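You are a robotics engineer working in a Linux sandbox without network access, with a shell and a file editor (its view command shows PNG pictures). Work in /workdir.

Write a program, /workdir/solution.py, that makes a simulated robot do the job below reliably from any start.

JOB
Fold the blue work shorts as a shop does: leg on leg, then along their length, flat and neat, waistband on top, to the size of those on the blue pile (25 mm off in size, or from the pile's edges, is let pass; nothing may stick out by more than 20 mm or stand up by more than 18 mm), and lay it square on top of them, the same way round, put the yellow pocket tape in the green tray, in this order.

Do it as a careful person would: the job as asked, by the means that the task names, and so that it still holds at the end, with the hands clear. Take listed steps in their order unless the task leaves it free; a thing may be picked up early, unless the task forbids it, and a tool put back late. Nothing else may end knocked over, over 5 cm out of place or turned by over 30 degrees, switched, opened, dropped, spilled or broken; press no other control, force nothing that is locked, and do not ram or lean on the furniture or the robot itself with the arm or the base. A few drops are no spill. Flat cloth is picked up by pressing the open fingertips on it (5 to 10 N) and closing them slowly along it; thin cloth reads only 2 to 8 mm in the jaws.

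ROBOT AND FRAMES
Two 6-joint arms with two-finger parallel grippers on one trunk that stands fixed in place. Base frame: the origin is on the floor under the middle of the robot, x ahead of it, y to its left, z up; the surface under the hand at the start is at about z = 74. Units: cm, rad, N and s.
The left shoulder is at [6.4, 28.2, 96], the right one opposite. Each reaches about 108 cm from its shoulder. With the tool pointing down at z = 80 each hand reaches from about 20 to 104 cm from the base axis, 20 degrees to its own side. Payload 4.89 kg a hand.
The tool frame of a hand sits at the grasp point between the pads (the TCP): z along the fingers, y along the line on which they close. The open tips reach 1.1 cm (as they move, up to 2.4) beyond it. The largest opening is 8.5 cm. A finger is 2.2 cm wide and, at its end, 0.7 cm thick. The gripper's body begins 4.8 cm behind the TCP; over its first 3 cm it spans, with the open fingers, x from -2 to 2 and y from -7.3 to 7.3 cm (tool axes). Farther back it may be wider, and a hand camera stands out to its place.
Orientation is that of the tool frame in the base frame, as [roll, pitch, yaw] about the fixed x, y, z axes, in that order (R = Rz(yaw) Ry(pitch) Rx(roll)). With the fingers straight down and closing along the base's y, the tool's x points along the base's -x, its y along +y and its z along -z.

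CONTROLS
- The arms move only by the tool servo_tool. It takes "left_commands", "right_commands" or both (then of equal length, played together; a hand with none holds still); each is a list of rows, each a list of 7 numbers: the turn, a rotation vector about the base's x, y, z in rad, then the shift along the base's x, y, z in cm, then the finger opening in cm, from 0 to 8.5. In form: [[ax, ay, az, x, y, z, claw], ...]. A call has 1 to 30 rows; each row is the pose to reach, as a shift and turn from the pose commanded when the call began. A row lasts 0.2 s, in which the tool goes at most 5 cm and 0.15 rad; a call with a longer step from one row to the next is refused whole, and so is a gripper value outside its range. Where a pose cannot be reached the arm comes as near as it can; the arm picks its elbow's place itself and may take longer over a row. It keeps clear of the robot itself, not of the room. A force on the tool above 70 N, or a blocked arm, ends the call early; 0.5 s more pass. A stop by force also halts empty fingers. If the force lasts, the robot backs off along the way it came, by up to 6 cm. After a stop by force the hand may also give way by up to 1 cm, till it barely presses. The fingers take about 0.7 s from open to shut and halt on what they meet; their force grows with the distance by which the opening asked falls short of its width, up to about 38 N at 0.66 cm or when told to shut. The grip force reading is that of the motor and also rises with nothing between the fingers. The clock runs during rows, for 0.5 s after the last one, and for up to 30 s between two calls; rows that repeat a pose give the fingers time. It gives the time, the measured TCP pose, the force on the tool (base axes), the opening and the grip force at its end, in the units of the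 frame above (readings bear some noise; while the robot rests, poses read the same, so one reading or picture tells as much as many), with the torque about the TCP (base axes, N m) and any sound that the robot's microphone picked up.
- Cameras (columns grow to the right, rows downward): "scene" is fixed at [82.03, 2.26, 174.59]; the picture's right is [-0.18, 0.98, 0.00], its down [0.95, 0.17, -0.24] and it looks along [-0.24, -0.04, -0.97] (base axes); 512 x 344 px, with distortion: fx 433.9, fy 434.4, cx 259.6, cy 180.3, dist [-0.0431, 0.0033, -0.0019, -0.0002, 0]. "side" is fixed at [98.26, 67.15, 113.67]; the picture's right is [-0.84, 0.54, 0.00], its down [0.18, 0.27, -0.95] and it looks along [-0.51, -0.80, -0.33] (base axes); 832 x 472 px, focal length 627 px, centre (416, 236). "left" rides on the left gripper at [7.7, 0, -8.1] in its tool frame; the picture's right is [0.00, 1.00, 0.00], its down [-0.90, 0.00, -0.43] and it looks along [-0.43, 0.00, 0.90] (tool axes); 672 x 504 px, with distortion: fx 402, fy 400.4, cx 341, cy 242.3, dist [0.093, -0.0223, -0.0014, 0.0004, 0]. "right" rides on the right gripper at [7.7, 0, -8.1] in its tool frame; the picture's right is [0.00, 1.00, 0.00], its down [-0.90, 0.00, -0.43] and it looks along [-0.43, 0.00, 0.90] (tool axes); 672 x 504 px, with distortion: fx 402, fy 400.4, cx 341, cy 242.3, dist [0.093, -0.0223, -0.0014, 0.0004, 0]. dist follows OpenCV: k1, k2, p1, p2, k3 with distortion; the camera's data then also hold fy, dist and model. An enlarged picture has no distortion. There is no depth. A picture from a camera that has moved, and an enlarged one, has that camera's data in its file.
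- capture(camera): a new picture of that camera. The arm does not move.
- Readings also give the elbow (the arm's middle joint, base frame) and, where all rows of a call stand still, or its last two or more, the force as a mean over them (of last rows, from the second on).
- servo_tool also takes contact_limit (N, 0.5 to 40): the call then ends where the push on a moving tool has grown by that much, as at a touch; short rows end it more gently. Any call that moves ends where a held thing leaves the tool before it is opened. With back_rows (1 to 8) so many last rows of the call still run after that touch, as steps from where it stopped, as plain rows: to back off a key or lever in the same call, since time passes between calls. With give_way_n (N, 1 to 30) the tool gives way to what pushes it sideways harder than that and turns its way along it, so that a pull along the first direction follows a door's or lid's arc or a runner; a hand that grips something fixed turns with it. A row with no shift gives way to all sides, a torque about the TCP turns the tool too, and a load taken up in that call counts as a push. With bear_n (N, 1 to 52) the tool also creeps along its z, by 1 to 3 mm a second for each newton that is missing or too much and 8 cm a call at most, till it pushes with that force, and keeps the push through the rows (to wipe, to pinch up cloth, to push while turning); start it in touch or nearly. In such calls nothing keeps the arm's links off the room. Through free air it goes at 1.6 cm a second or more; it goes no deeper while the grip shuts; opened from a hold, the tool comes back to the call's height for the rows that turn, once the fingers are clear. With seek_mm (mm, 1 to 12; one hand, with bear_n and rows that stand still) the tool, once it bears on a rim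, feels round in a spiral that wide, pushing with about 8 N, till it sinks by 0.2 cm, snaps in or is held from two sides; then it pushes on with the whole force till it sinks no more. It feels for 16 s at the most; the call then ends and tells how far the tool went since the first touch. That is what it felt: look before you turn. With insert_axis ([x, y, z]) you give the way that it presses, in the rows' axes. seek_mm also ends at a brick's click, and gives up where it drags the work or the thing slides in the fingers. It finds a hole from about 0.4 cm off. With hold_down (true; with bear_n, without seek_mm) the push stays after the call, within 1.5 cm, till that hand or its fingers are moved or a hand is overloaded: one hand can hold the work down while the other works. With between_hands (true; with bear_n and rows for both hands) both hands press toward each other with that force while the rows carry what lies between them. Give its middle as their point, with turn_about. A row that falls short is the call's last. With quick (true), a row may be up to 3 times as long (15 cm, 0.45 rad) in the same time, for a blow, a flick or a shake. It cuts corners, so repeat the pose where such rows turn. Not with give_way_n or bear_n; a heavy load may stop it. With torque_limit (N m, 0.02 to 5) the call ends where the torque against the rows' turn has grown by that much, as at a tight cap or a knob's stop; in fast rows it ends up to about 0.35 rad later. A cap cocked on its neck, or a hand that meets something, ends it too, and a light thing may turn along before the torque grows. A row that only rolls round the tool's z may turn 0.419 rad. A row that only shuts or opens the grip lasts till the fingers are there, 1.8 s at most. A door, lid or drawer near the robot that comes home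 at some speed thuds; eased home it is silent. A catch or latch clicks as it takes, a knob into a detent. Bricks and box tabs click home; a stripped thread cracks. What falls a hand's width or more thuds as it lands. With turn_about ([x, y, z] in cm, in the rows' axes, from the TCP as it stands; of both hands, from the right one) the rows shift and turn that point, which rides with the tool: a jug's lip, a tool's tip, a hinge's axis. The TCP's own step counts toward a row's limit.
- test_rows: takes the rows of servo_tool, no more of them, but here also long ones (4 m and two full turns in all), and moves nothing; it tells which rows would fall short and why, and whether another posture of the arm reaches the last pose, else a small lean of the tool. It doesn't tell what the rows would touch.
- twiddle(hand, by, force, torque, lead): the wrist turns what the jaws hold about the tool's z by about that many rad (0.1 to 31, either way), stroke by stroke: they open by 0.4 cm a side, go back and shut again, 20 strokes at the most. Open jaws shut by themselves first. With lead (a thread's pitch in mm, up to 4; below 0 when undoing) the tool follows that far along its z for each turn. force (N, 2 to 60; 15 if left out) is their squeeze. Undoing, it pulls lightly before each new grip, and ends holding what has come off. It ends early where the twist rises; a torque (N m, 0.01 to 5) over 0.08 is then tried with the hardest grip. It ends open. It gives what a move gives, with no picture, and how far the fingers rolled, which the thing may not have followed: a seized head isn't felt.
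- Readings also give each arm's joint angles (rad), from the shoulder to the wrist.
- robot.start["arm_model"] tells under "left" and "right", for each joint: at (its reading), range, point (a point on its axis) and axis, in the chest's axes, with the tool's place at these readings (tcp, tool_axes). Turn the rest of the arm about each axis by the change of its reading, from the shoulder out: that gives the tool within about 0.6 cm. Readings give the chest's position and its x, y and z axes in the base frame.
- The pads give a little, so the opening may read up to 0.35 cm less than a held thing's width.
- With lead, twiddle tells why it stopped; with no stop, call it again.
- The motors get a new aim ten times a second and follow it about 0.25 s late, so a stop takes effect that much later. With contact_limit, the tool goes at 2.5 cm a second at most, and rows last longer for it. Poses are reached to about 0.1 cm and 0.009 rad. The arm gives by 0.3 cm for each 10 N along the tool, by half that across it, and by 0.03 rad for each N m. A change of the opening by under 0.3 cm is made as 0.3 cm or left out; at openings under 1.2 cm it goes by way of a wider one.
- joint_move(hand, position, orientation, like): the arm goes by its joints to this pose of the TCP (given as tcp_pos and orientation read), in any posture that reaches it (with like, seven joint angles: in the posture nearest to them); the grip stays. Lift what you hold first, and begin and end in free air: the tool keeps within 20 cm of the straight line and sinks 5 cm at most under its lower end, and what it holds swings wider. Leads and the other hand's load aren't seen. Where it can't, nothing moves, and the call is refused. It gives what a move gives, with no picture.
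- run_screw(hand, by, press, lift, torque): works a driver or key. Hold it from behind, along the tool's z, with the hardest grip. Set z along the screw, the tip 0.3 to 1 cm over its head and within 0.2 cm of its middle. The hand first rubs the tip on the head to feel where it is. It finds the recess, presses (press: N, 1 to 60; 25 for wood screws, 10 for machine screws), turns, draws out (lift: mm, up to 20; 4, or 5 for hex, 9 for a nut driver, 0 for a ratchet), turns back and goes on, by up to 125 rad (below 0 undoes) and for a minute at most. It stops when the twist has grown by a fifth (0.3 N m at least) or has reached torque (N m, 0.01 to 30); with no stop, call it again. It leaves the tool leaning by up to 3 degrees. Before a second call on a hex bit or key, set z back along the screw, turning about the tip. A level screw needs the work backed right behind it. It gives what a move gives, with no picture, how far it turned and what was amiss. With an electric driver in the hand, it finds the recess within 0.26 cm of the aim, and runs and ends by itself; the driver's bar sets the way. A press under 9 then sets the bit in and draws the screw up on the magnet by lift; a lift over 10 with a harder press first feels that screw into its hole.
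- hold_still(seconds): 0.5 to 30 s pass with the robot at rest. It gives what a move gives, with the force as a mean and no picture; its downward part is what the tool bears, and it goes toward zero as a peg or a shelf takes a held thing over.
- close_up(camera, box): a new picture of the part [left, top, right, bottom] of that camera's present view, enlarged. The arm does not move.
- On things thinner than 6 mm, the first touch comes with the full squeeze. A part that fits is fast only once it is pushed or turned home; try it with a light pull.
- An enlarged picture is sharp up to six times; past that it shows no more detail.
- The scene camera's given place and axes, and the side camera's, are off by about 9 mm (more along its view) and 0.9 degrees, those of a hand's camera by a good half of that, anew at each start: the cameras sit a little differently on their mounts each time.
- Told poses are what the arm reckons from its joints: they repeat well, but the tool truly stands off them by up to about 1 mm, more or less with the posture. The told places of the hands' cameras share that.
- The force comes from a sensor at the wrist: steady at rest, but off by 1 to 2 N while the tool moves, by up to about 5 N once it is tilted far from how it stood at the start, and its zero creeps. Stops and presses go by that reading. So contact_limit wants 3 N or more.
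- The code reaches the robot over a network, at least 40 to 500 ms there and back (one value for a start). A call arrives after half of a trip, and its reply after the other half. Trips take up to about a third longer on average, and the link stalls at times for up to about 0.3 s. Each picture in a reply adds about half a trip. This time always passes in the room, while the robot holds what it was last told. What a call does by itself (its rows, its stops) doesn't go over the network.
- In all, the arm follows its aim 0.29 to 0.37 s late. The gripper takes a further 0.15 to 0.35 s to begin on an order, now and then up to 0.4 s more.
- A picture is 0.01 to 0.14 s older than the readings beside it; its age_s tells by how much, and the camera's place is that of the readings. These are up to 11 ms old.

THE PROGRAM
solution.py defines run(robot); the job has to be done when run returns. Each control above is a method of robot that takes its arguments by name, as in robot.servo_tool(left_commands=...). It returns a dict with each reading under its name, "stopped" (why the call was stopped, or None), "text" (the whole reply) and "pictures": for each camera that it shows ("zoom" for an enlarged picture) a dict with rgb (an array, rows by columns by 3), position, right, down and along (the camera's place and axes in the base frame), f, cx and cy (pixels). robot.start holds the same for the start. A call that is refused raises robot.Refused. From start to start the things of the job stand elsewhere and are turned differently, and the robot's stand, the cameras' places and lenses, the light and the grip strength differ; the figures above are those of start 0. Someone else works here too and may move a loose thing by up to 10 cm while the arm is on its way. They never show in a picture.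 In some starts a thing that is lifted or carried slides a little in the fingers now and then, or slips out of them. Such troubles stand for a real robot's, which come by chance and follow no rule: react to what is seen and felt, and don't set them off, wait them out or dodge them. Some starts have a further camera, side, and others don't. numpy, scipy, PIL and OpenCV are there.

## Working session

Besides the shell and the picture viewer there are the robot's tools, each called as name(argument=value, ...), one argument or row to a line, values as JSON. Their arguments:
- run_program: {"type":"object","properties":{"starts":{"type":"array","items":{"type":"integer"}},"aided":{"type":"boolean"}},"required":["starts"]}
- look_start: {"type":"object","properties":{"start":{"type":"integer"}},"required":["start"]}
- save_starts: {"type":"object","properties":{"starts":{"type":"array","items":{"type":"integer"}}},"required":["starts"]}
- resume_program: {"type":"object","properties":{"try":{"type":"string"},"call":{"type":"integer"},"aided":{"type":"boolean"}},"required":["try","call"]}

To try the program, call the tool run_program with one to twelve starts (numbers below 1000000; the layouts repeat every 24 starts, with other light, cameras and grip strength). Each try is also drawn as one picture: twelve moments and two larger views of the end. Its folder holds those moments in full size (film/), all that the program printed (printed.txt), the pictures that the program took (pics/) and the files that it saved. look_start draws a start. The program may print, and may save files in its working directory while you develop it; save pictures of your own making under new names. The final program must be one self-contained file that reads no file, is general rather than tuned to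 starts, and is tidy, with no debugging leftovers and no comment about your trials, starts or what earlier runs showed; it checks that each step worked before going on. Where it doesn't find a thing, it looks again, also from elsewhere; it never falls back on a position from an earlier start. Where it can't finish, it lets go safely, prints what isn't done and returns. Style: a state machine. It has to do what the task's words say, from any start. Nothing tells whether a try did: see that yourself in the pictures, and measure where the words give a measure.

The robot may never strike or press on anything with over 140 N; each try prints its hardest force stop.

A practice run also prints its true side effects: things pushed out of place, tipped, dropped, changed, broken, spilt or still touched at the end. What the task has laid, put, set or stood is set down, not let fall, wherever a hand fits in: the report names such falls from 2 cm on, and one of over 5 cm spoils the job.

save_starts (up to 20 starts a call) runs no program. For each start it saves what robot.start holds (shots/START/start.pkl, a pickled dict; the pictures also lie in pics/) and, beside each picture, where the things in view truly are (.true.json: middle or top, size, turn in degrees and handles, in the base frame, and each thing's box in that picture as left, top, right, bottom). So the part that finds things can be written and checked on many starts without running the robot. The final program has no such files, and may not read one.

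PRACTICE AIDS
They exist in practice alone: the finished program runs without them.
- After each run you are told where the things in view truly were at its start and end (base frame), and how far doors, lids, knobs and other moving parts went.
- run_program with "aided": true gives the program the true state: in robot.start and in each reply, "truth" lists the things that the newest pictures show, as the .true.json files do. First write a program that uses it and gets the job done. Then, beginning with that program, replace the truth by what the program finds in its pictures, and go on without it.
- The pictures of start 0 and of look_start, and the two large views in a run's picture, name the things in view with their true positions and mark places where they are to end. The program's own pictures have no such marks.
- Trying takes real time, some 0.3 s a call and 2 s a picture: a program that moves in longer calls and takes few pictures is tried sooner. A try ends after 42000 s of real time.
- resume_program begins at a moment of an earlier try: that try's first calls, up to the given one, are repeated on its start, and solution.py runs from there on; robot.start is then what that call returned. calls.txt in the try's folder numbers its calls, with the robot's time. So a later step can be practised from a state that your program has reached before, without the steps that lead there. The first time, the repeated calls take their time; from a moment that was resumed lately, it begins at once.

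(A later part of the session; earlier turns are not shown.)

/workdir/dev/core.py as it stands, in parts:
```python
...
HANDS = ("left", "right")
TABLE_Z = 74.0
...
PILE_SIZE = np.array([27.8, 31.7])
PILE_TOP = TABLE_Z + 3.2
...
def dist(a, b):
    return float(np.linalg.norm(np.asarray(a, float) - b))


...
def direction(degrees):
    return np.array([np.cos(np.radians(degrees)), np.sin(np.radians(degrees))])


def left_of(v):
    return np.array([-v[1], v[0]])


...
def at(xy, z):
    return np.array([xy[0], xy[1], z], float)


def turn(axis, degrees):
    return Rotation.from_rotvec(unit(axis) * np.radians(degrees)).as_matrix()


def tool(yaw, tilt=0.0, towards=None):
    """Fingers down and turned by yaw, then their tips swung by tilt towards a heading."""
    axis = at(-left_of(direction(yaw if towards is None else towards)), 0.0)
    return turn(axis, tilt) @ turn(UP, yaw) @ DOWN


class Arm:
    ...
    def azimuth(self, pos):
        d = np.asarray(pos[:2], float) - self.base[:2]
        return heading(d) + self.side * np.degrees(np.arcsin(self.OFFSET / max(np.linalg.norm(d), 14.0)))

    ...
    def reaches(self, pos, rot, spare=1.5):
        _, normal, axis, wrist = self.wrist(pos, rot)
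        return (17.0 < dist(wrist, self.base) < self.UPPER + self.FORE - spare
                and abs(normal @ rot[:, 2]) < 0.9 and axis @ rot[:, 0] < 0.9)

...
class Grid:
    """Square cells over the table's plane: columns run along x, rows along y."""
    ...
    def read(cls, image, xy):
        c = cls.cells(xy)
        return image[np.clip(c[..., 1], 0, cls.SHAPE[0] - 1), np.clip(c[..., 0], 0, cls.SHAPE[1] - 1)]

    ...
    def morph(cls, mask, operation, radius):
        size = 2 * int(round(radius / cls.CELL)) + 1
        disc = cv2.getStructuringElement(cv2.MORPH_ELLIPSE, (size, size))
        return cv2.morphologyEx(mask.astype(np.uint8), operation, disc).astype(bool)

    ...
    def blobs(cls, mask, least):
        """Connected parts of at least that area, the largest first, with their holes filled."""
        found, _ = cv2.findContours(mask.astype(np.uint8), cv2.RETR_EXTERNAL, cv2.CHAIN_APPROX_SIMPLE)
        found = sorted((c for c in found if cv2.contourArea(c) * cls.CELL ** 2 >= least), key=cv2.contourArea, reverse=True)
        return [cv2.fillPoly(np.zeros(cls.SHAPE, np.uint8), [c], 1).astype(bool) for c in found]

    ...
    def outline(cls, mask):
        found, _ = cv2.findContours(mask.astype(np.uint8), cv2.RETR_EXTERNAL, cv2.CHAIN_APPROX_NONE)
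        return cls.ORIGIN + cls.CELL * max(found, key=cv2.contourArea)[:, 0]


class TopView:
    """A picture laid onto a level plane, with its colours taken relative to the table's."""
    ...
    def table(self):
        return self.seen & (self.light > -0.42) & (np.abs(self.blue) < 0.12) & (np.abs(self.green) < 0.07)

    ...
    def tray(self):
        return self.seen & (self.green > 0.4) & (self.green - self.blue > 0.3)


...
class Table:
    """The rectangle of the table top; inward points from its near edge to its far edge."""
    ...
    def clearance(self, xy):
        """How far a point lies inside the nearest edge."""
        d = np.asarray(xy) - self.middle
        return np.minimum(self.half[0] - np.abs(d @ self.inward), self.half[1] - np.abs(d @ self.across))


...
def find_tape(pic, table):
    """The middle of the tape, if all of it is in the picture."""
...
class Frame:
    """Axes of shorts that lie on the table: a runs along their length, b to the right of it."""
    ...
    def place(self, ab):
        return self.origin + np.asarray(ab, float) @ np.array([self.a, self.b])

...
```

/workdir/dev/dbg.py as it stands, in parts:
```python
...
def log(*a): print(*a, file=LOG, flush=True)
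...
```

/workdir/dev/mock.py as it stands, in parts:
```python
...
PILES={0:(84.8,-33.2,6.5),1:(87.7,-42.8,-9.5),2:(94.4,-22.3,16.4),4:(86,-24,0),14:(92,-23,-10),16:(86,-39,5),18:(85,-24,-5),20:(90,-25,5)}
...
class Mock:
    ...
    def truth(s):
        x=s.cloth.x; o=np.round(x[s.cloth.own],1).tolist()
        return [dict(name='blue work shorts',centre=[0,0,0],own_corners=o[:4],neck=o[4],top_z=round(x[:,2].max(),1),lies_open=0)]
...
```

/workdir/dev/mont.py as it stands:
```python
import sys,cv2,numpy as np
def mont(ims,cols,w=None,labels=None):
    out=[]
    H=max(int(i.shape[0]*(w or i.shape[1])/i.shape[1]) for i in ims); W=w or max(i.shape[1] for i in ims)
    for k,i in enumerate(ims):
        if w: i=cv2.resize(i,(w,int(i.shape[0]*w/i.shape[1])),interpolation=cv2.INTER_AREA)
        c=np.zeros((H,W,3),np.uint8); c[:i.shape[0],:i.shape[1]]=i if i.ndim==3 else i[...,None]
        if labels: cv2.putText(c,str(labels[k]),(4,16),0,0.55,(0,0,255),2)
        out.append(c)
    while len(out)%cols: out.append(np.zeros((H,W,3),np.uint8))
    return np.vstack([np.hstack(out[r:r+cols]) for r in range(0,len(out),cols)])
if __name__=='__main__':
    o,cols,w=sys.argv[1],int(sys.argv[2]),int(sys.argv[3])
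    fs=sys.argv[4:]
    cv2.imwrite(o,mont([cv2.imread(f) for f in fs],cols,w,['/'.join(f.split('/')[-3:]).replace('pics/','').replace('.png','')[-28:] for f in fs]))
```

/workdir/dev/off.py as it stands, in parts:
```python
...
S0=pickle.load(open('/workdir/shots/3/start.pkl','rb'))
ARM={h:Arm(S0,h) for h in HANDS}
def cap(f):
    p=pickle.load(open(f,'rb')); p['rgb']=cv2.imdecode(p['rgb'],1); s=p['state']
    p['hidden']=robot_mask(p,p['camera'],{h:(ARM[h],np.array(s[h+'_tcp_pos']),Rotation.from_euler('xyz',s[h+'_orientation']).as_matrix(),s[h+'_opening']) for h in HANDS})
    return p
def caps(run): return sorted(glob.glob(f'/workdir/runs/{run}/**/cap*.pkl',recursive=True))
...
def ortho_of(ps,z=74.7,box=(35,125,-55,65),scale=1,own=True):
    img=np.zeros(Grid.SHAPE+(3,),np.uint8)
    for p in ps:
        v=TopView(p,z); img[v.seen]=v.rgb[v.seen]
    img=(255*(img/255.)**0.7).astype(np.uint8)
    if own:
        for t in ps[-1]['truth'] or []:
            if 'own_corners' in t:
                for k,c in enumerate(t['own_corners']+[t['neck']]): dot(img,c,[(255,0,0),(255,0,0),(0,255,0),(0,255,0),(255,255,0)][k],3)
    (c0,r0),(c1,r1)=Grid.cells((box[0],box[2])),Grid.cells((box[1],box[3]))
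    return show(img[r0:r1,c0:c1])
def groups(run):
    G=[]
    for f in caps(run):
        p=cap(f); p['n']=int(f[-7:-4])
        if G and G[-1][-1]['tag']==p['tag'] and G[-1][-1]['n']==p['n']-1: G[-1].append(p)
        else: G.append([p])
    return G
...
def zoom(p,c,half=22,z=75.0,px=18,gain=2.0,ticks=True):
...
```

View /workdir/dev/m1.png

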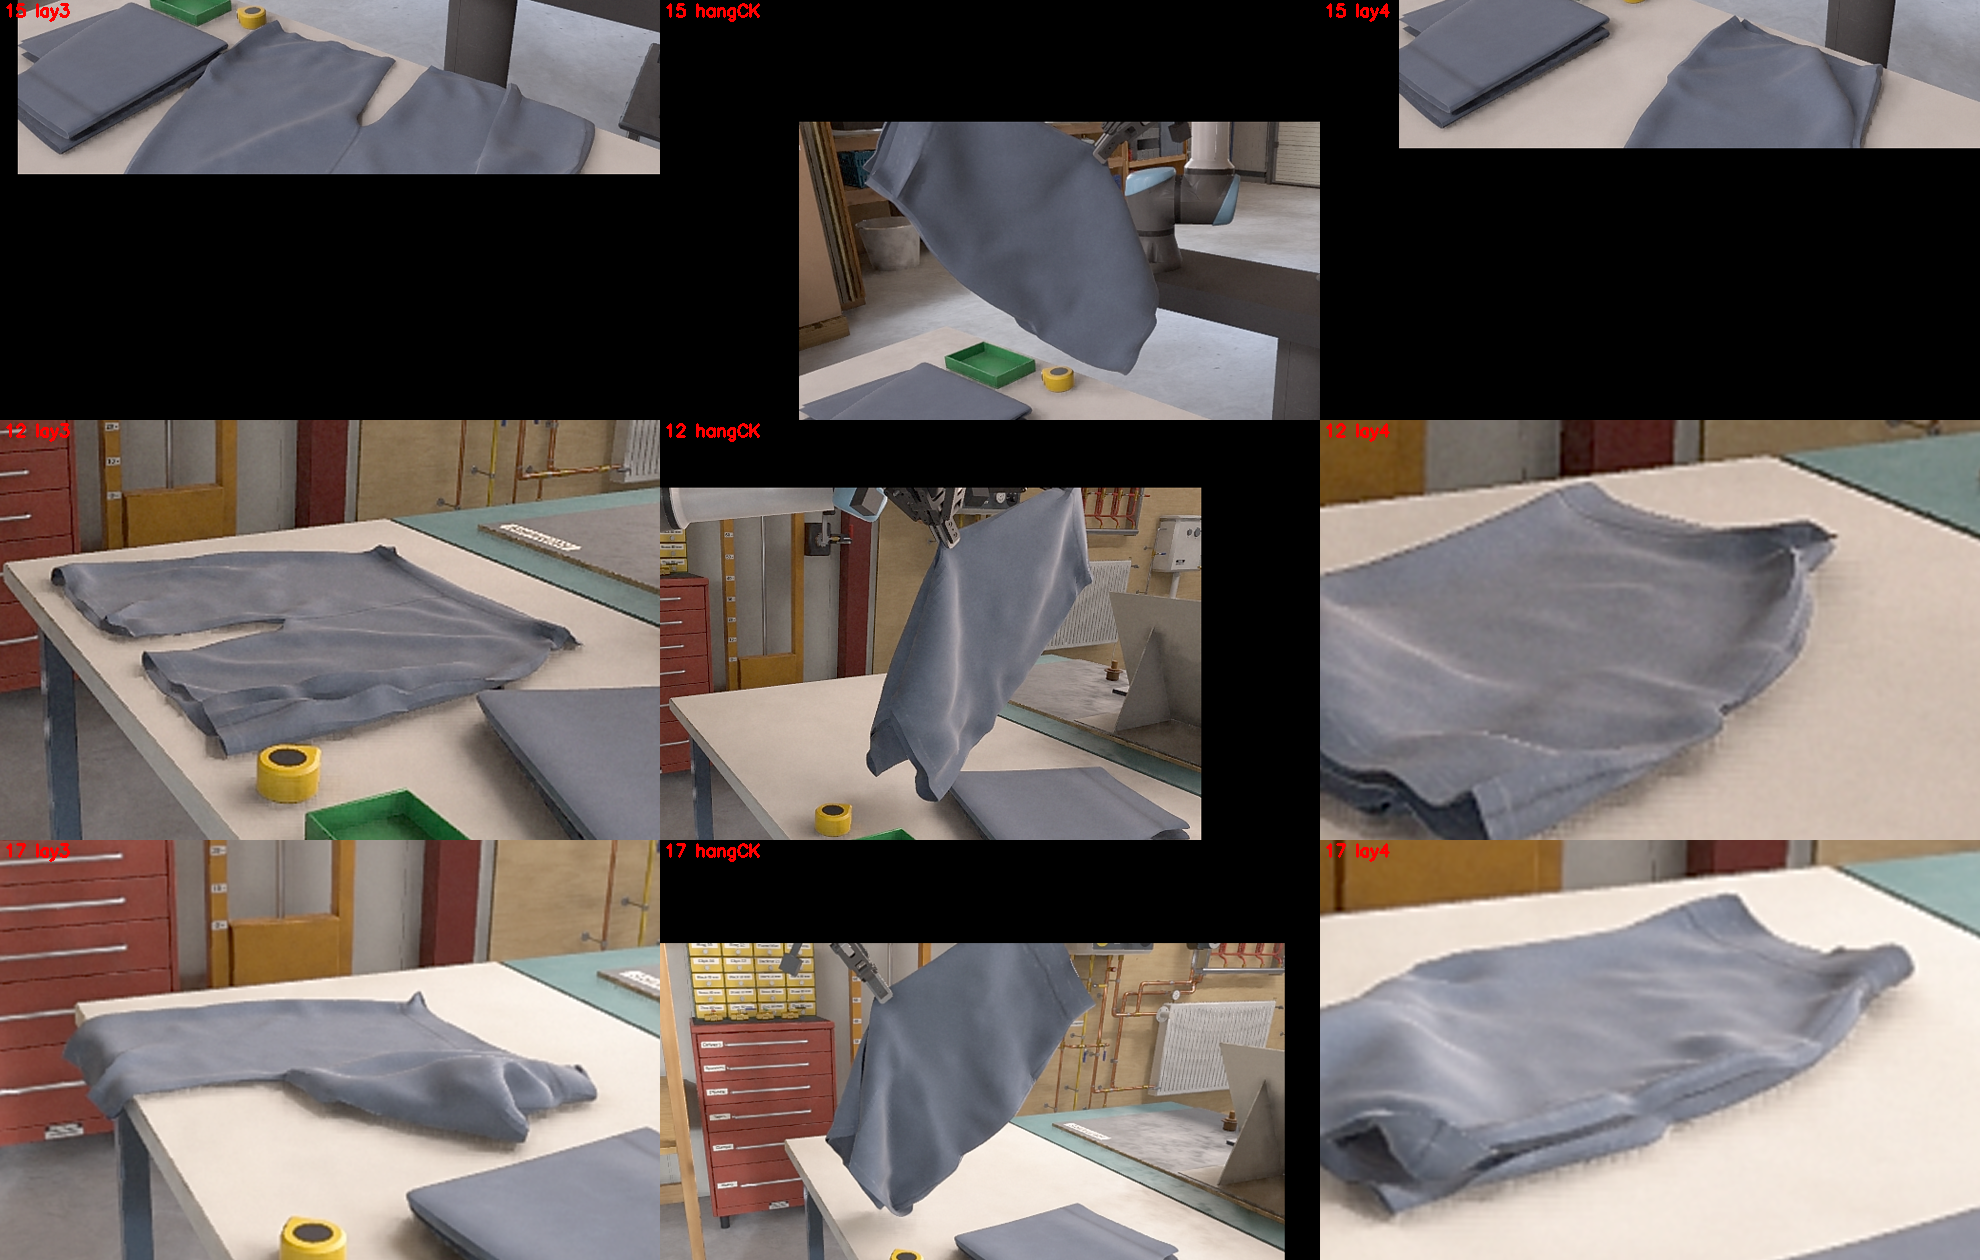

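```bash
cd /workdir/runs; for s in 009_start15 009_start12 009_start13 009_start17 009_start3 009_start21; do echo "--- $s"; awk '/^==/{t=$2} /rows/{ s=""; for(i=1;i<=NF;i++) if($i ~ /^o[0-9]/) s=s" "$i; if(t ~ /pinch|hang|stretch/) printf "%s[t%s%s] ", t, $7, s} END{print ""}' $s/log.txt; done; sed -n 100,135p 009_start15/log.txt | cut -c1-330
```

```text
--- 009_start15
pinch1[t30.1 o0.48] pinch2[t48.0 o0.41] stretch2[t50.2 o0.48 o0.41] stretch2[t53.0 o0.48 o0.41] pinchW[t74.4 o0.28 o0.48] stretchW[t79.6 o0.28 o0.48] stretchW[t82.3 o0.28 o0.48] pinchCK[t97.1 o4.48 o4.52] pinchCK[t106.9 o0.52 o0.69] hangCK[t114.8 o0.52 o0.36] pinchKM[t129.6 o4.56 o4.52] pinchKM[t139.2 o0.80 o0.84] hangKM[t148.3 o0.32 o0.84] hangKM[t150.0 o0.32 o0.84] 
--- 009_start12
pinch1[t35.3 o0.65] pinch2[t50.9 o0.60] stretch2[t53.2 o0.60 o0.55] stretch2[t56.0 o0.65 o0.55] pinchW[t72.0 o0.28 o0.93] stretchW[t77.2 o0.28 o0.93] stretchW[t79.6 o0.28 o0.93] pinchCK[t93.2 o4.55 o4.47] pinchCK[t97.8 o0.53 o0.40] hangCK[t104.2 o0.47 o0.40] pinchKM[t118.0 o3.55 o3.48] pinchKM[t126.9 o0.65 o0.20] hangKM[t135.8 o0.25 o0.20] hangKM[t138.7 o0.25 o0.20] 
--- 009_start13
pinch1[t28.4 o0.60] pinch2[t44.8 o0.36] stretch2[t46.9 o0.48 o0.36] stretch2[t49.5 o0.48 o0.36] pinchW[t64.0 o0.29 o0.65] stretchW[t68.7 o0.29 o0.60] stretchW[t70.3 o0.29 o0.65] pinchCK[t81.5 o4.51 o4.56] pinchCK[t91.6 o0.60 o0.67] hangCK[t97.8 o0.53 o0.24] pinchKM[t110.2 o4.56 o4.51] pinchKM[t115.1 o0.41 o1.01] hangKM[t122.4 o0.31 o0.96] hangKM[t124.2 o0.31 o0.96] 
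--- 009_start17
pinch1[t23.8 o0.53] pinch2[t39.0 o0.48] stretch2[t40.9 o0.48 o0.48] stretch2[t43.5 o0.48 o0.48] pinchW[t63.2 o0.31 o0.29] stretchW[t67.7 o0.31 o0.24] stretchW[t69.2 o0.31 o0.24] pinchCK[t81.6 o4.51 o4.51] pinchCK[t90.9 o0.79 o1.03] hangCK[t97.4 o0.65 o0.96] pinchKM[t108.6 o6.00 o6.00] pinchKM[t113.0 o1.13 o0.89] hangKM[t119.9 o1.03 o0.79] hangKM[t121.0 o1.03 o0.79] 
--- 009_start3
pinch1[t29.4 o0.43] pinch2[t45.5 o0.52] stretch2[t48.6 o0.43 o0.52] stretch2[t51.5 o0.43 o0.52] pinchX[t66.8 o0.41 o0.61] stretch2[t70.3 o0.41 o0.52] stretch2[t72.7 o0.41 o0.55] pinchX[t90.0 o0.41 o0.35] stretch2[t92.7 o0.41 o0.35] stretch2[t95.0 o0.41 o0.35] pinchX[t115.9 o0.55 o0.23] stretch2[t118.7 o0.52 o0.23] stretch2[t121.4 o0.52 o0.23] 
--- 009_start21
pinch1[t31.2 o0.47] pinch2[t47.1 o0.75] stretch2[t49.5 o0.47 o0.75] stretch2[t51.8 o0.47 o0.75] pinchX[t73.1 o0.55 o0.40] stretch2[t75.9 o0.55 o0.40] stretch2[t78.6 o0.55 o0.40] pinchX[t96.7 o0.40 o0.45] stretch2[t99.4 o0.40 o0.45] stretch2[t104.1 o0.40 o0.45] pinchX[t124.3 o0.45 o0.15] stretch2[t127.8 o0.45 o0.15] stretch2[t131.9 o0.45 o0.15] 
== pinchCK
gap -0.568773009671176 {'left': (5.0, 11), 'right': (10.0, 11)}
  #34 rows 9 wall 1520 t 97.1  L [94.5 15.4 76.7] F[ 0.  -0.2  0.5] o4.48 R [72.5 12.7 76.8] F[ 0.4 -0.9  0.2] o4.52
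       own [[49.3, 34.8, 71.6], [57.6, -16.4, 75.6], [101.1, -1.9, 74.4], [95.8, 34.6, 75.1]] neck [98.3, 16.9, 74.3] top 76.7 open 0.9
  #35 rows 11 wall 1806 t 106.9  L [94.6 15.4 76.8] F[ 0.9 -0.3  7.3] o0.52 R [72.7 12.7 76.8] F[-1.3 -2.1  6.6] o0.69
       own [[49.3, 34.7, 72.2], [57.8, -16.0, 75.6], [101.5, 0.0, 74.5], [96.2, 33.1, 75.2]] neck [98.3, 16.3, 75.3] top 77.0 open 0.89
None
time: 106.9
left_tcp_pos: [94.6, 15.39, 76.8]
left_orientation: [-3.142, 0.091, -2.955]
left_wrist_force: [0.9, -0.3, 7.3]
left_mean force: [0.43, -0.01, 7.07]
left_wrist_torque: [-0.04, 0.04, -0.02]
left_opening: 0.52
left_finger_force: 28.2
left_joint angles: [0.154, 1.309, 0.0, 0.442, 1.836, 1.6, 0.34]
left_elbow: [46.51, 35.01, 107.0]
right_tcp_pos: [72.67, 12.69, 76.84]
right_orientation: [-3.14, 0.177, -2.956]
right_wrist_force: [-1.3, -2.1, 6.6]
right_mean force: [-0.52, -1.77, 6.9]
right_wrist_torque: [0.04, 0.01, 0.0]
right_opening: 0.69
right_finger_force: 7.7
right_joint angles: [0.55, 1.051, 0.0, 1.002, 2.217, 1.635, 0.36]
right_elbow: [37.1, -22.21, 117.1]
left joints allow a tu
  #36 capture left pinchCK
  #37 capture right pinchCK
span 22.191294429286604 {'left': np.float64(3.63480930618101), 'right': np.float64(3.6348093061810207)}
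lay4 [99. 32.] 5.0 5.436209100929881
run 50.0 gaps [0, 0, 2, 2, 2, 2, 2, 2, 2, 2, 2, 2, 2, 1, 1, 0, -1, 3, 3]
== hangCK
  #38 rows 27 wall 2034 t 114.8  L [ 67.2 -24.4 124.3] F[ 0.1  0.3 -1.9] o0.52 R [ 50.2 -16.  112.3] F[ 0.9 -1.6 -2. ] o0.36
       own [[51.0, -13.2, 75.9], [50.4, -20.1, 77.1], [79.4, -30.0, 110.6], [80.3, -27.5, 109.4]] neck [71.2, -25.8, 124.8] top 125.5 open 0.11
  #39 capture side hangCK
```

```bash
cd /workdir/dev; cat > r3.py <<'E'
from off import *
ims=[]
for r,n in (('009',3),('009',15),('009',12),('009',13),('009',17),('009',21),('007',3),('007',13),('007',15),('007',19),('007',16)):
    G=groups(f'{r}_start{n}'); p=[q for q in G if q[0]['tag']=='tail']
    if not p: continue
    p=p[0][0]
    t=[t for t in p['truth'] if 'own_corners' in t][0]; c=np.array(t['own_corners'][2][:2])+(-3,6)
    im=zoom(p,c,(20,28),z=75.0,px=10,gain=2.5)
    L=open(f'/workdir/runs/{r}_start{n}/log.txt').read().split('== pinch2')[1]; m=re.search(r'R \[ *([-\d.]+) +([-\d.]+)',L); x,y=float(m[1]),float(m[2])
    cv2.drawMarker(im,(int((c[1]+28-y)*10),int((c[0]+20-x)*10)),(255,0,255),cv2.MARKER_TILTED_CROSS,14,2); cv2.putText(im,f'{r} {n}',(400,380),0,1,(0,0,0),2)
    ims.append(im); print(r,n,p['state']['left_tcp_pos'],re.search(r'lay2 .*',open(f'/workdir/runs/{r}_start{n}/log.txt').read())[0])
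cv2.imwrite('m1.png',mont(ims,4,500))
E
python3 r3.py
```

```text
009 3 [73.3, 40.82, 101.09] lay2 [57. 16.] -0.6365814208984375
009 15 [72.68, 43.15, 101.03] lay2 [57. 18.] 0.7252243161201477
009 12 [73.09, 38.92, 101.03] lay2 [57. 14.] -0.21517544984817505
009 13 [69.05, 40.99, 100.98] lay2 [53. 16.] -0.24416285753250122
009 17 [66.91, 47.11, 101.0] lay2 [51. 22.] 0.2145899385213852
009 21 [56.91, 36.98, 101.04] lay2 [41. 12.] 0.3047619163990021
007 3 [73.28, 40.79, 101.05] lay2 [57. 16.] -0.6281204223632812
007 13 [66.82, 41.03, 101.12] lay2 [51. 16.] 0.519282877445221
007 15 [73.03, 43.18, 101.04] lay2 [57. 18.] -0.1615850329399109
007 19 [75.03, 38.98, 101.11] lay2 [59. 14.] 0.0
007 16 [77.26, 34.9, 101.06] lay2 [61. 10.] -0.5906600952148438
```

View /workdir/dev/m1.png

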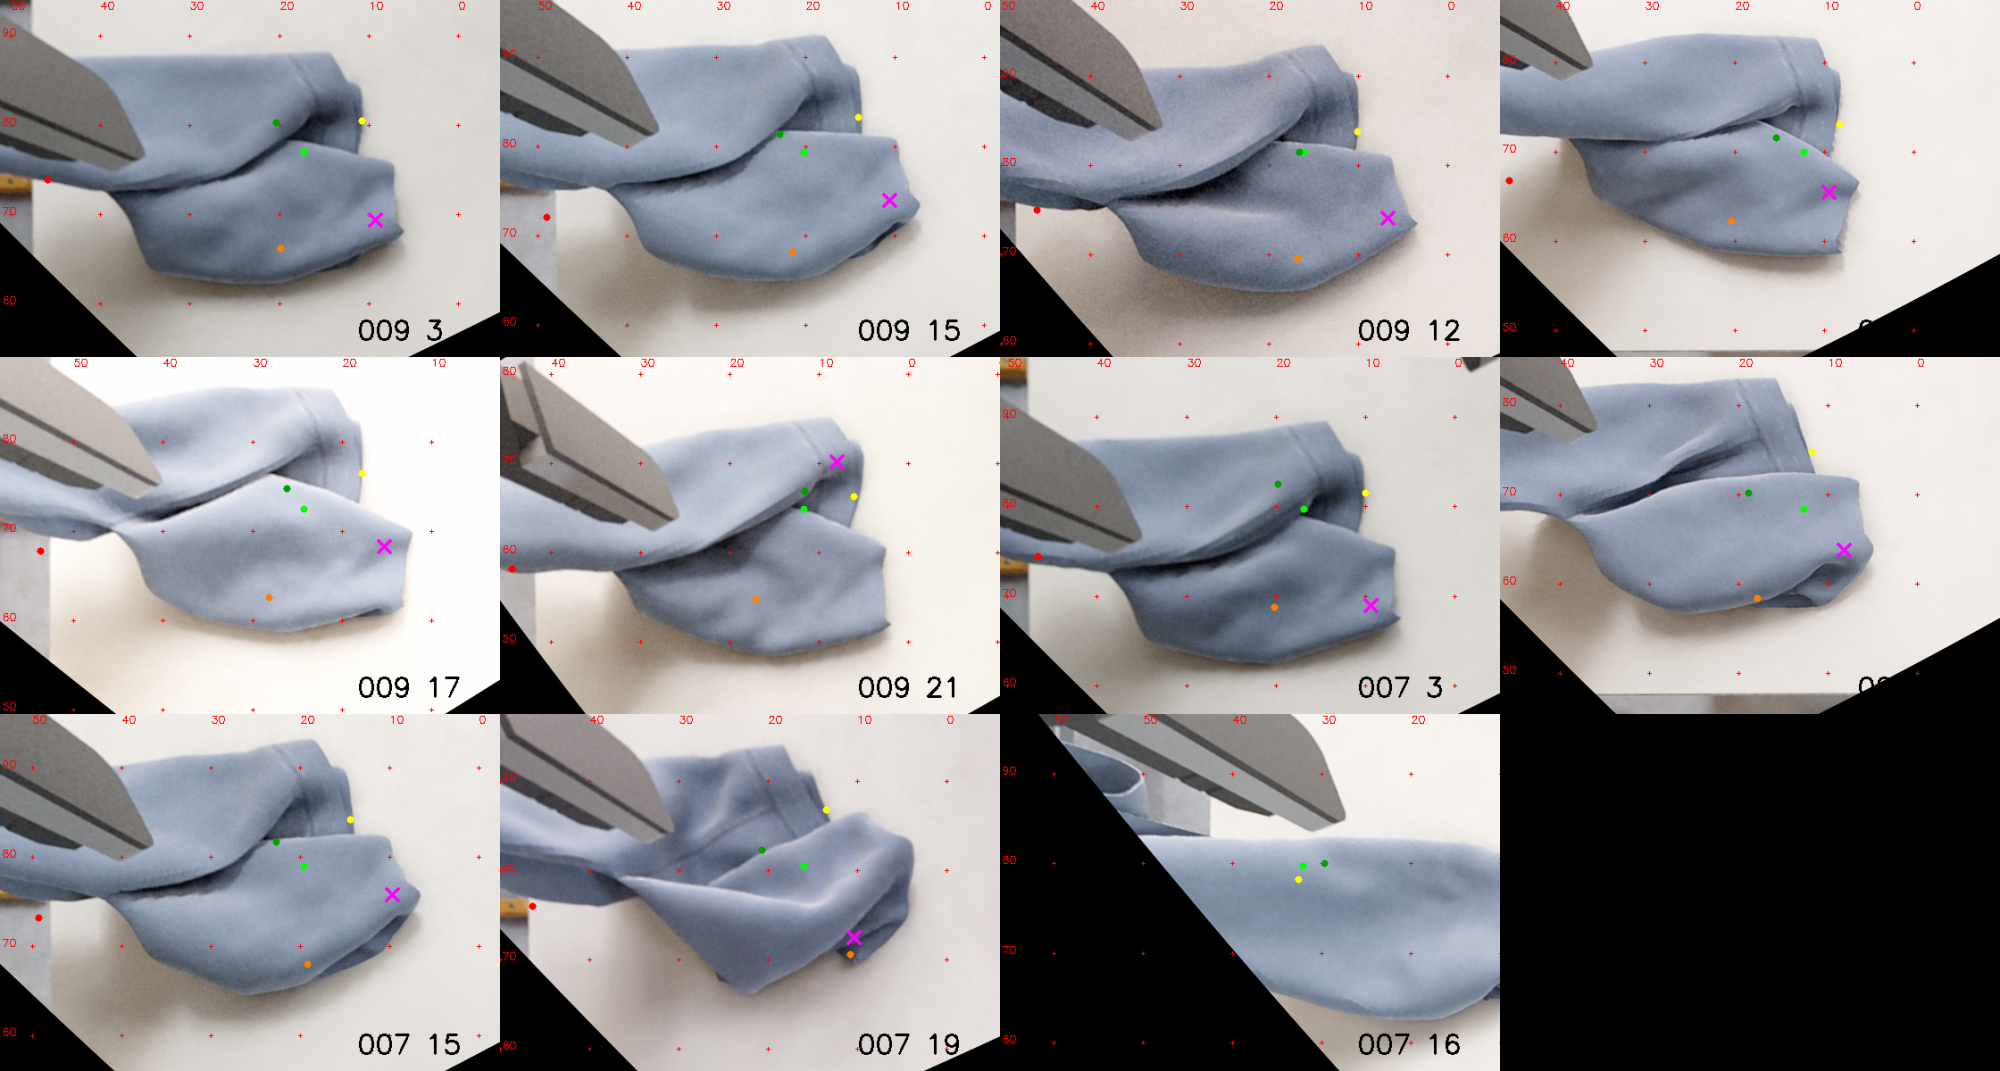

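```bash
cd /workdir/dev; cat r1.py; cat > r6.py <<'E'
from off import *
from t2 import truth
from mock import PILES
A=ARM['left']; print(A.base, ARM['right'].base, S0['arm_model']['left'])
for n in range(24):
    th=truth(n); p=th.get('pile'); c=(*p['centre'][:2],p['yaw']+90) if p else PILES[n]; P=Frame(Frame(c[:2],c[2]).place(-PILE_SIZE/2),c[2])
    out=[]
    for spare,b in ((1.5,2.8),(0.7,2.0)):
        best=None
        for a in np.arange(45,0,-0.5):
            tip=at(P.place((a,b)),PILE_TOP+28)
            for tilt in range(0,100,3):
                R=turn(at(-left_of(direction(A.azimuth(tip))),0),tilt)@tool(P.yaw-90)
                if A.reaches(tip-2.4*R[:,2],R,spare): best=(a,tilt,round(dist(tip[:2],A.base[:2]))); break
            if best: break
        out.append(best)
    print(n,'*' if not p else ' ',P.origin,round(P.yaw),out)
E
python3 r6.py
```

```text
from t2 import *
from mock import PILES
for n in range(24):
    th=truth(n); p=th.get('pile'); 
    try: c=(*p['centre'][:2],p['yaw']+90) if p else PILES[n]
    except KeyError: print(n,'?'); continue
    P=Frame(Frame(c[:2],c[2]).place(-PILE_SIZE/2),c[2])
    out=[]
    for h,b in (('left',2.5),('right',24.5)):
        arm=ARM[h]; r=[]
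        for z in (103,96,79):
            best=None
            for a in np.arange(-10,45,1.0):
                tip=at(P.place((a,b)),z)
                if arm.leaning(tip,tool(P.yaw-90*arm.side)): best=a
            r.append(best)
        tip=at(P.place((2,b)),79); q=arm.leaning(tip,tool(P.yaw-90*arm.side))
        out.append((h,r,q and round(np.degrees(np.arccos(-q.rot[2,2])))))
    print(n,np.array(c),'origin',P.origin,out)
[ 6. 42. 96.] [  6. -42.  96.] {'at': [-0.07924, 0.25237, 0.0, 1.40063, 1.65318, 1.57149, -0.07889], 'range': [[-2.96706, 2.96706], [-1.65806, 1.95477], [0.0, 0.0], [0.03491, 2.86234], [-1.15192, 4.76475], [-2.96706, 2.96706], [-3.05433, 3.05433]], 'point': [[6.0, 42.0, 0.0], [7.09, 28.24, 0.0], [7.09, 28.24, 0.0], [16.63, 42.14, 41.15], [55.58, 45.24, 37.94], [56.59, 32.58, 37.93], [66.55, 33.38, 27.94]], 'axis': [[0.0, 0.0, -1.0], [-0.0792, 0.9969, 0.0], [0.0, 0.0, 0.0], [-0.0792, 0.9969, 0.0], [0.0792, -0.9969, 0.0], [0.9969, 0.0792, 0.0001], [-0.0001, -0.0007, 1.0]], 'slides': [False, False, False, False, False, False, False], 'tcp': [66.56, 33.39, 13.73], 'tool_axes': [[-1.0, -0.0004, -0.0001], [-0.0004, 1.0, 0.0007], [0.0001, 0.0007, -1.0]]}
0 * [ 69.2 -19. ] 6 [(np.float64(27.0), 69, 109), (np.float64(28.5), 69, 110)]
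1 * [ 76.6 -24.9] -10 [(np.float64(12.0), 69, 109), (np.float64(13.5), 72, 110)]
2 * [ 76.6 -11. ] 16 [(np.float64(27.5), 72, 109), (np.float64(29.0), 69, 109)]
3   [ 71.8 -18.6] 0 [(np.float64(22.5), 69, 109), (np.float64(24.0), 69, 110)]
4 * [72.1 -8.2] 0 [(np.float64(29.0), 69, 109), (np.float64(30.5), 72, 110)]
5   [ 75.  -17.4] 6 [(np.float64(21.5), 69, 109), (np.float64(23.5), 72, 110)]
6   [ 41.5 -21.2] 12 [(np.float64(45.0), 30, 98), (np.float64(45.0), 27, 97)]
7   [ 56.9 -11.3] -34 [(np.float64(35.0), 66, 109), (np.float64(36.0), 69, 109)]
8   [ 58.6 -13.6] -37 [(np.float64(32.0), 66, 109), (np.float64(33.0), 69, 109)]
9   [ 71.  -17.9] 11 [(np.float64(27.5), 72, 109), (np.float64(29.0), 69, 109)]
10   [ 72.5 -21.9] -8 [(np.float64(18.0), 69, 109), (np.float64(19.5), 69, 110)]
11   [ 50.1 -28.1] 5 [(np.float64(39.5), 69, 109), (np.float64(41.5), 69, 110)]
12   [ 73.8 -17.7] -18 [(np.float64(19.0), 72, 109), (np.float64(20.0), 69, 110)]
13   [ 73.3 -17.7] -8 [(np.float64(20.5), 72, 109), (np.float64(21.5), 69, 109)]
14 * [81.1 -5. ] -10 [(np.float64(20.5), 69, 109), (np.float64(21.5), 66, 109)]
15   [ 67.9 -15.2] 1 [(np.float64(29.0), 69, 109), (np.float64(30.5), 69, 110)]
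16 * [ 70.8 -24.4] 5 [(np.float64(20.5), 69, 109), (np.float64(22.5), 72, 110)]
17   [ 60.2 -13.7] 11 [(np.float64(42.5), 69, 109), (np.float64(44.0), 69, 110)]
18 * [72.5 -7. ] -5 [(np.float64(28.0), 69, 109), (np.float64(29.5), 72, 110)]
19   [ 76.  -17.6] -16 [(np.float64(17.0), 69, 109), (np.float64(18.5), 72, 110)]
20 * [ 74.8 -10.4] 5 [(np.float64(26.0), 69, 109), (np.float64(27.5), 69, 109)]
21   [ 55.3 -19.1] 1 [(np.float64(39.0), 69, 109), (np.float64(41.0), 72, 110)]
22   [ 69. -11.] 6 [(np.float64(32.0), 66, 109), (np.float64(34.0), 75, 110)]
23   [ 71.9 -32.1] 24 [(np.float64(19.0), 72, 109), (np.float64(22.0), 69, 110)]
```

```bash
cd /workdir/dev; cat > r5.py <<'E'
from off import *
ims=[]
for tag in ('lay3','lay4'):
  for n in (12,15,17,13):
    G=groups(f'009_start{n}')
    g=[p for p in [q for q in G if q[0]['tag']==tag][0] if p['camera'] in HANDS]
    t=[t for t in g[-1]['truth'] if 'own_corners' in t][0]; c=np.array(t['centre'][:2])
    im=zoom(g,c,(32,32),z=74.7,px=9,gain=2.5); cv2.putText(im,f'{tag} {n}',(30,560),0,1,(0,0,255),2); ims.append(im)
cv2.imwrite('m1.png',mont(ims,4,500)); print(len(ims))
E
python3 r5.py; grep -h "^lay3\|^lay4\|^run\|^rise\|^doub\|^side" ../runs/009_start{12,15,17,13}/log.txt | cut -c1-150
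```

```text
8
lay3 [95. 10.] 0.0 1.7499221352903547
run 60.0
rise 27.75 cb 0.6513561844710994
lay4 [89. 40.] 25.0 1.314269585859126
run 48.0 gaps [0, -1, -1, -1, 0, 1, 2, -1, 4, 4, 3, 3, 3, 3, 3, 3, 1, 1]
side [-0.2 -0.3 -0.2 -0.1  0.   0.1  0.2  0.   0.1  0.2  0.  -0.1]
side [ 0.  -0.2 -0.1  0.   0.   0.1  0.2  0.   0.1  0.1  0.  -0.2]
doubled [89.2 39.8] 24.068489747832054 waist edge [0.3 0.1 0.  0.  0.3 0.2 0.9] width 29.8
lay3 [95. 16.] 10.0 3.9621733961049235
run 58.0
rise 27.05 cb 1.2704676204862455
lay4 [99. 32.] 5.0 5.436209100929881
run 50.0 gaps [0, 0, 2, 2, 2, 2, 2, 2, 2, 2, 2, 2, 2, 1, 1, 0, -1, 3, 3]
side [-0.7 -0.8 -0.8 -0.7 -0.5 -0.3 -0.4 -0.2 -0.3 -0.4 -0.4 -0.3]
side [ 0.1 -0.1 -0.2 -0.1  0.1  0.2  0.1  0.2  0.1 -0.1 -0.2 -0.1]
doubled [99.5 32.2] 3.758180099980243 waist edge [0.6 0.5 0.4 0.6 0.4 0.7 0.6] width 29.400000000000002
lay3 [89. 22.] 10.0 3.4920557421677323
run 52.0
rise 26.75 cb 0.2281530736223905
lay4 [93. 40.] 10.0 4.159563421100011
run 38.0 gaps [2, 1, 1, 1, 1, 2, 2, 2, 2, 2, 2, -1, 3, 2, -1, 4, 4]
side [ 1.3  0.4  0.5  0.6  0.5  0.6  0.7  0.5  0.3  0.  -0.2 -0.4]
side [ 0.1 -0.4 -0.2  0.  -0.1  0.1  0.3  0.3  0.2 -0.1 -0.2 -0.2]
doubled [92.7 40.3] 12.742103390014917 waist edge [ 0.3 -0.2 -0.2 -0.4 -2.3  0.3  1.7] width 27.3
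lay3 [95. 10.] 0.0 1.7434118561741876
run 60.0
rise 27.1 cb 0.6211819304734302
lay4 [85. 44.] 35.0 2.2676944721049006
run 50.0 gaps [1, 0, 3, 3, 3, 3, 3, 2, 2, 2, 2, 2, 2, 1, 0, 0, 1, 2, 1, 1]
side [-1.1 -1.3 -1.5 -1.7 -1.6 -1.6 -1.5 -1.4 -1.2 -1.  -0.7 -0.6]
side [ 0.6  0.2 -0.1 -0.3 -0.2 -0.3 -0.2 -0.3 -0.1  0.   0.2  0.4]
doubled [85.5 45.3] 33.30772615402718 waist edge [1.3 1.2 1.  1.1 0.9 1.3 1.5] width 26.400000000000002
```

View /workdir/dev/m1.png

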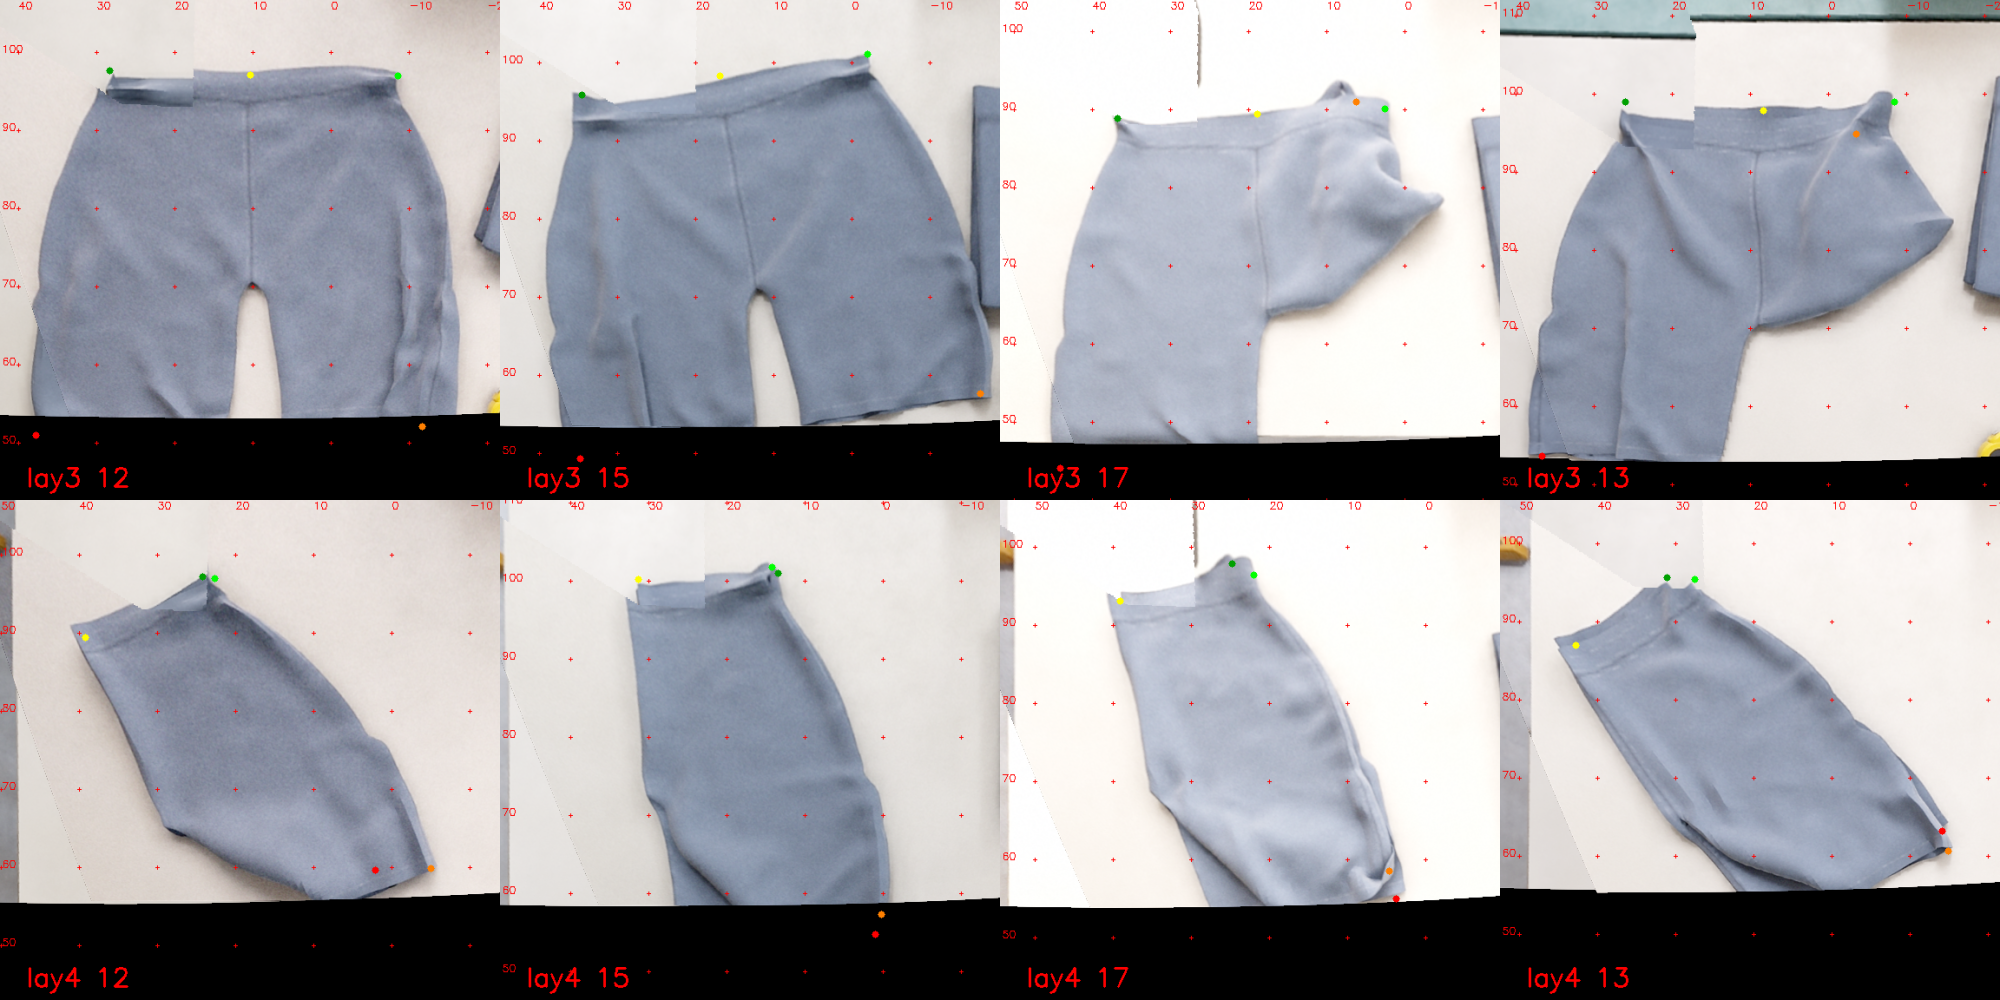

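```bash
cd /workdir/dev; cat > c1.py <<'E'
from off import *
from t2 import truth
import core
def find_tray2(pic, table, z):
    view = TopView(pic, TABLE_Z + z, table.mask)
    parts = Grid.blobs(Grid.morph(view.tray() & (table.clearance(Grid.XY) > -2.0), cv2.MORPH_CLOSE, 0.5), 70.0)
    if not parts or not view.seen[Grid.morph(parts[0], cv2.MORPH_DILATE, 0.5)].all(): return None
    middle, (w, h), angle = cv2.minAreaRect(Grid.outline(parts[0]).astype(np.float32))
    return np.array(middle), max(w,h), min(w,h)
for run in ['009_start%d'%n for n in (3,12,13,15,17,21)]+['007_start16','007_start19']:
    P=[cap(f) for f in caps(run)]; P=[p for p in P if p['camera'] in HANDS]; T=Table([TopView(p) for p in P[:4]])
    S={h:[] for h in HANDS}
    for p in P:
        tr={t['name']+str('top' in t):t for t in p['truth']}
        if 'yellow pocket tapeFalse' in tr:
            f=find_tape(p,T)
            if f is not None: S[p['camera']].append((p,at(f,76.6),np.array(tr['yellow pocket tapeFalse']['centre'][:2]),'tape'))
        if 'green trayFalse' in tr:
            f=find_tray2(p,T,1.2)
            if f is not None and f[1]<16.5 and f[2]<11: S[p['camera']].append((p,at(f[0],75.2),np.array(tr['green trayFalse']['centre'][:2]),'tray'))
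    for h in HANDS:
        def res(x,prior=True):
            out=[]
            for p,q,L,k in S[h]:
                C=np.array([p['right'],p['down'],p['along']]).T; e=np.array(p['position']); ray=C@Rotation.from_rotvec(np.radians(x[3:])).as_matrix()@C.T@(q-e); e=e+C@x[:3]
                out+=list(((e+ray*(q[2]-e[2])/ray[2])[:2]-L)/0.15)
            return np.r_[out,x/0.6] if prior else np.array(out).reshape(-1,2)*0.15
        x=least_squares(res,np.zeros(6),loss='soft_l1').x
        np.set_printoptions(precision=2)
        print(run,h,x,'raw',np.abs(res(np.zeros(6),False)).mean(0) if S[h] else None,' '.join('%s%d:%.1f,%.1f'%(s[3][1],dist(s[0]['position'],s[1]),*r) for s,r in zip(S[h],res(x,False)))[:230])
E
python3 c1.py
```

```text
009_start3 left [-0.39 -0.62  0.23  0.25  0.05 -0.25] raw [0.81 0.35] a68:-0.0,0.0 a67:0.1,0.0 a29:0.0,0.0 a55:-0.1,-0.0
009_start3 right [-0.68  0.74 -0.12 -0.55 -0.38  0.06] raw [1.33 0.86] a56:0.0,-0.1 r53:-0.0,0.1
009_start12 left [ 0.1   0.56  0.1  -0.04  0.45 -0.15] raw [0.59 0.52] a65:0.0,-0.0 a29:-0.0,0.0
009_start12 right [ 0.   -0.45  0.64  0.1   0.22  0.04] raw [0.42 0.27] a56:0.1,-0.0 r53:-0.0,0.2 a59:-0.0,-0.1
009_start13 left [ 0.2  -0.09 -0.33 -0.7  -1.04 -0.12] raw [0.41 0.71] a62:-0.1,0.1 a28:0.0,-0.1
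009_start13 right [-0.29 -0.37  0.24  0.15  0.02  0.17] raw [0.46 0.35] a75:-0.0,-0.0 a56:0.0,-0.0 r53:-0.0,0.2 a60:-0.0,-0.1
009_start15 left [ 0.01  0.25 -0.47 -0.49  0.2   0.54] raw [0.5  0.23] a64:-0.0,-0.0 a29:-0.1,0.1 a55:-0.1,0.1 a44:-0.0,-0.1
009_start15 right [ 0.14 -0.    0.98 -0.1   0.11  0.47] raw [0.32 0.52] a57:-0.0,0.0 a60:0.0,-0.0
009_start17 left [ 0.03 -0.26  0.01  0.    0.2   0.22] raw [0.22 0.36] a66:-0.0,-0.0 a29:-0.0,0.0 a41:-0.0,-0.0
009_start17 right [-0.01 -0.3  -0.67  0.41  0.08 -0.26] raw [0.86 0.27] a58:0.0,-0.0 a59:0.0,0.0 a54:-0.0,0.0
009_start21 left [ 0.24  0.44  0.54 -0.31 -0.14  0.21] raw [0.82 0.11] a60:-0.0,0.1 a29:-0.0,-0.0 a59:0.0,-0.0
009_start21 right [ 0.13 -0.04  0.03 -0.08  0.78  0.01] raw [0.15 0.94] a50:0.0,-0.1 r49:0.0,0.1 a65:-0.0,0.0 a65:-0.0,-0.1 a65:0.0,0.0 a65:0.0,-0.0
007_start16 left [-0.13  0.02  0.28  0.14  0.17 -0.02] raw [0.1  0.08] a67:-0.0,0.0 a66:0.0,0.0 a29:-0.0,0.0 a58:-0.0,-0.0
007_start16 right [-0.17  0.25  0.84 -0.65  0.06 -0.3 ] raw [1.11 0.14] a55:0.0,-0.0 r54:0.0,0.1 a60:-0.0,0.0 a60:-0.0,-0.0
007_start19 left [ 3.52 14.33 -1.14 22.19 -7.67  3.68] raw [13.09 16.56] a68:-12.0,-5.7 a66:-16.1,-1.1 a29:0.0,0.1 a121:0.3,-0.0 a113:8.0,-0.1 r87:-14.0,27.8 a113:7.9,-0.1
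007_start19 right [-0.16  0.13 -0.66 -0.03 -0.09  0.04] raw [0.12 0.3 ] a56:-0.0,-0.1 r53:0.0,0.0 a63:0.0,-0.0 a59:-0.0,0.1
```

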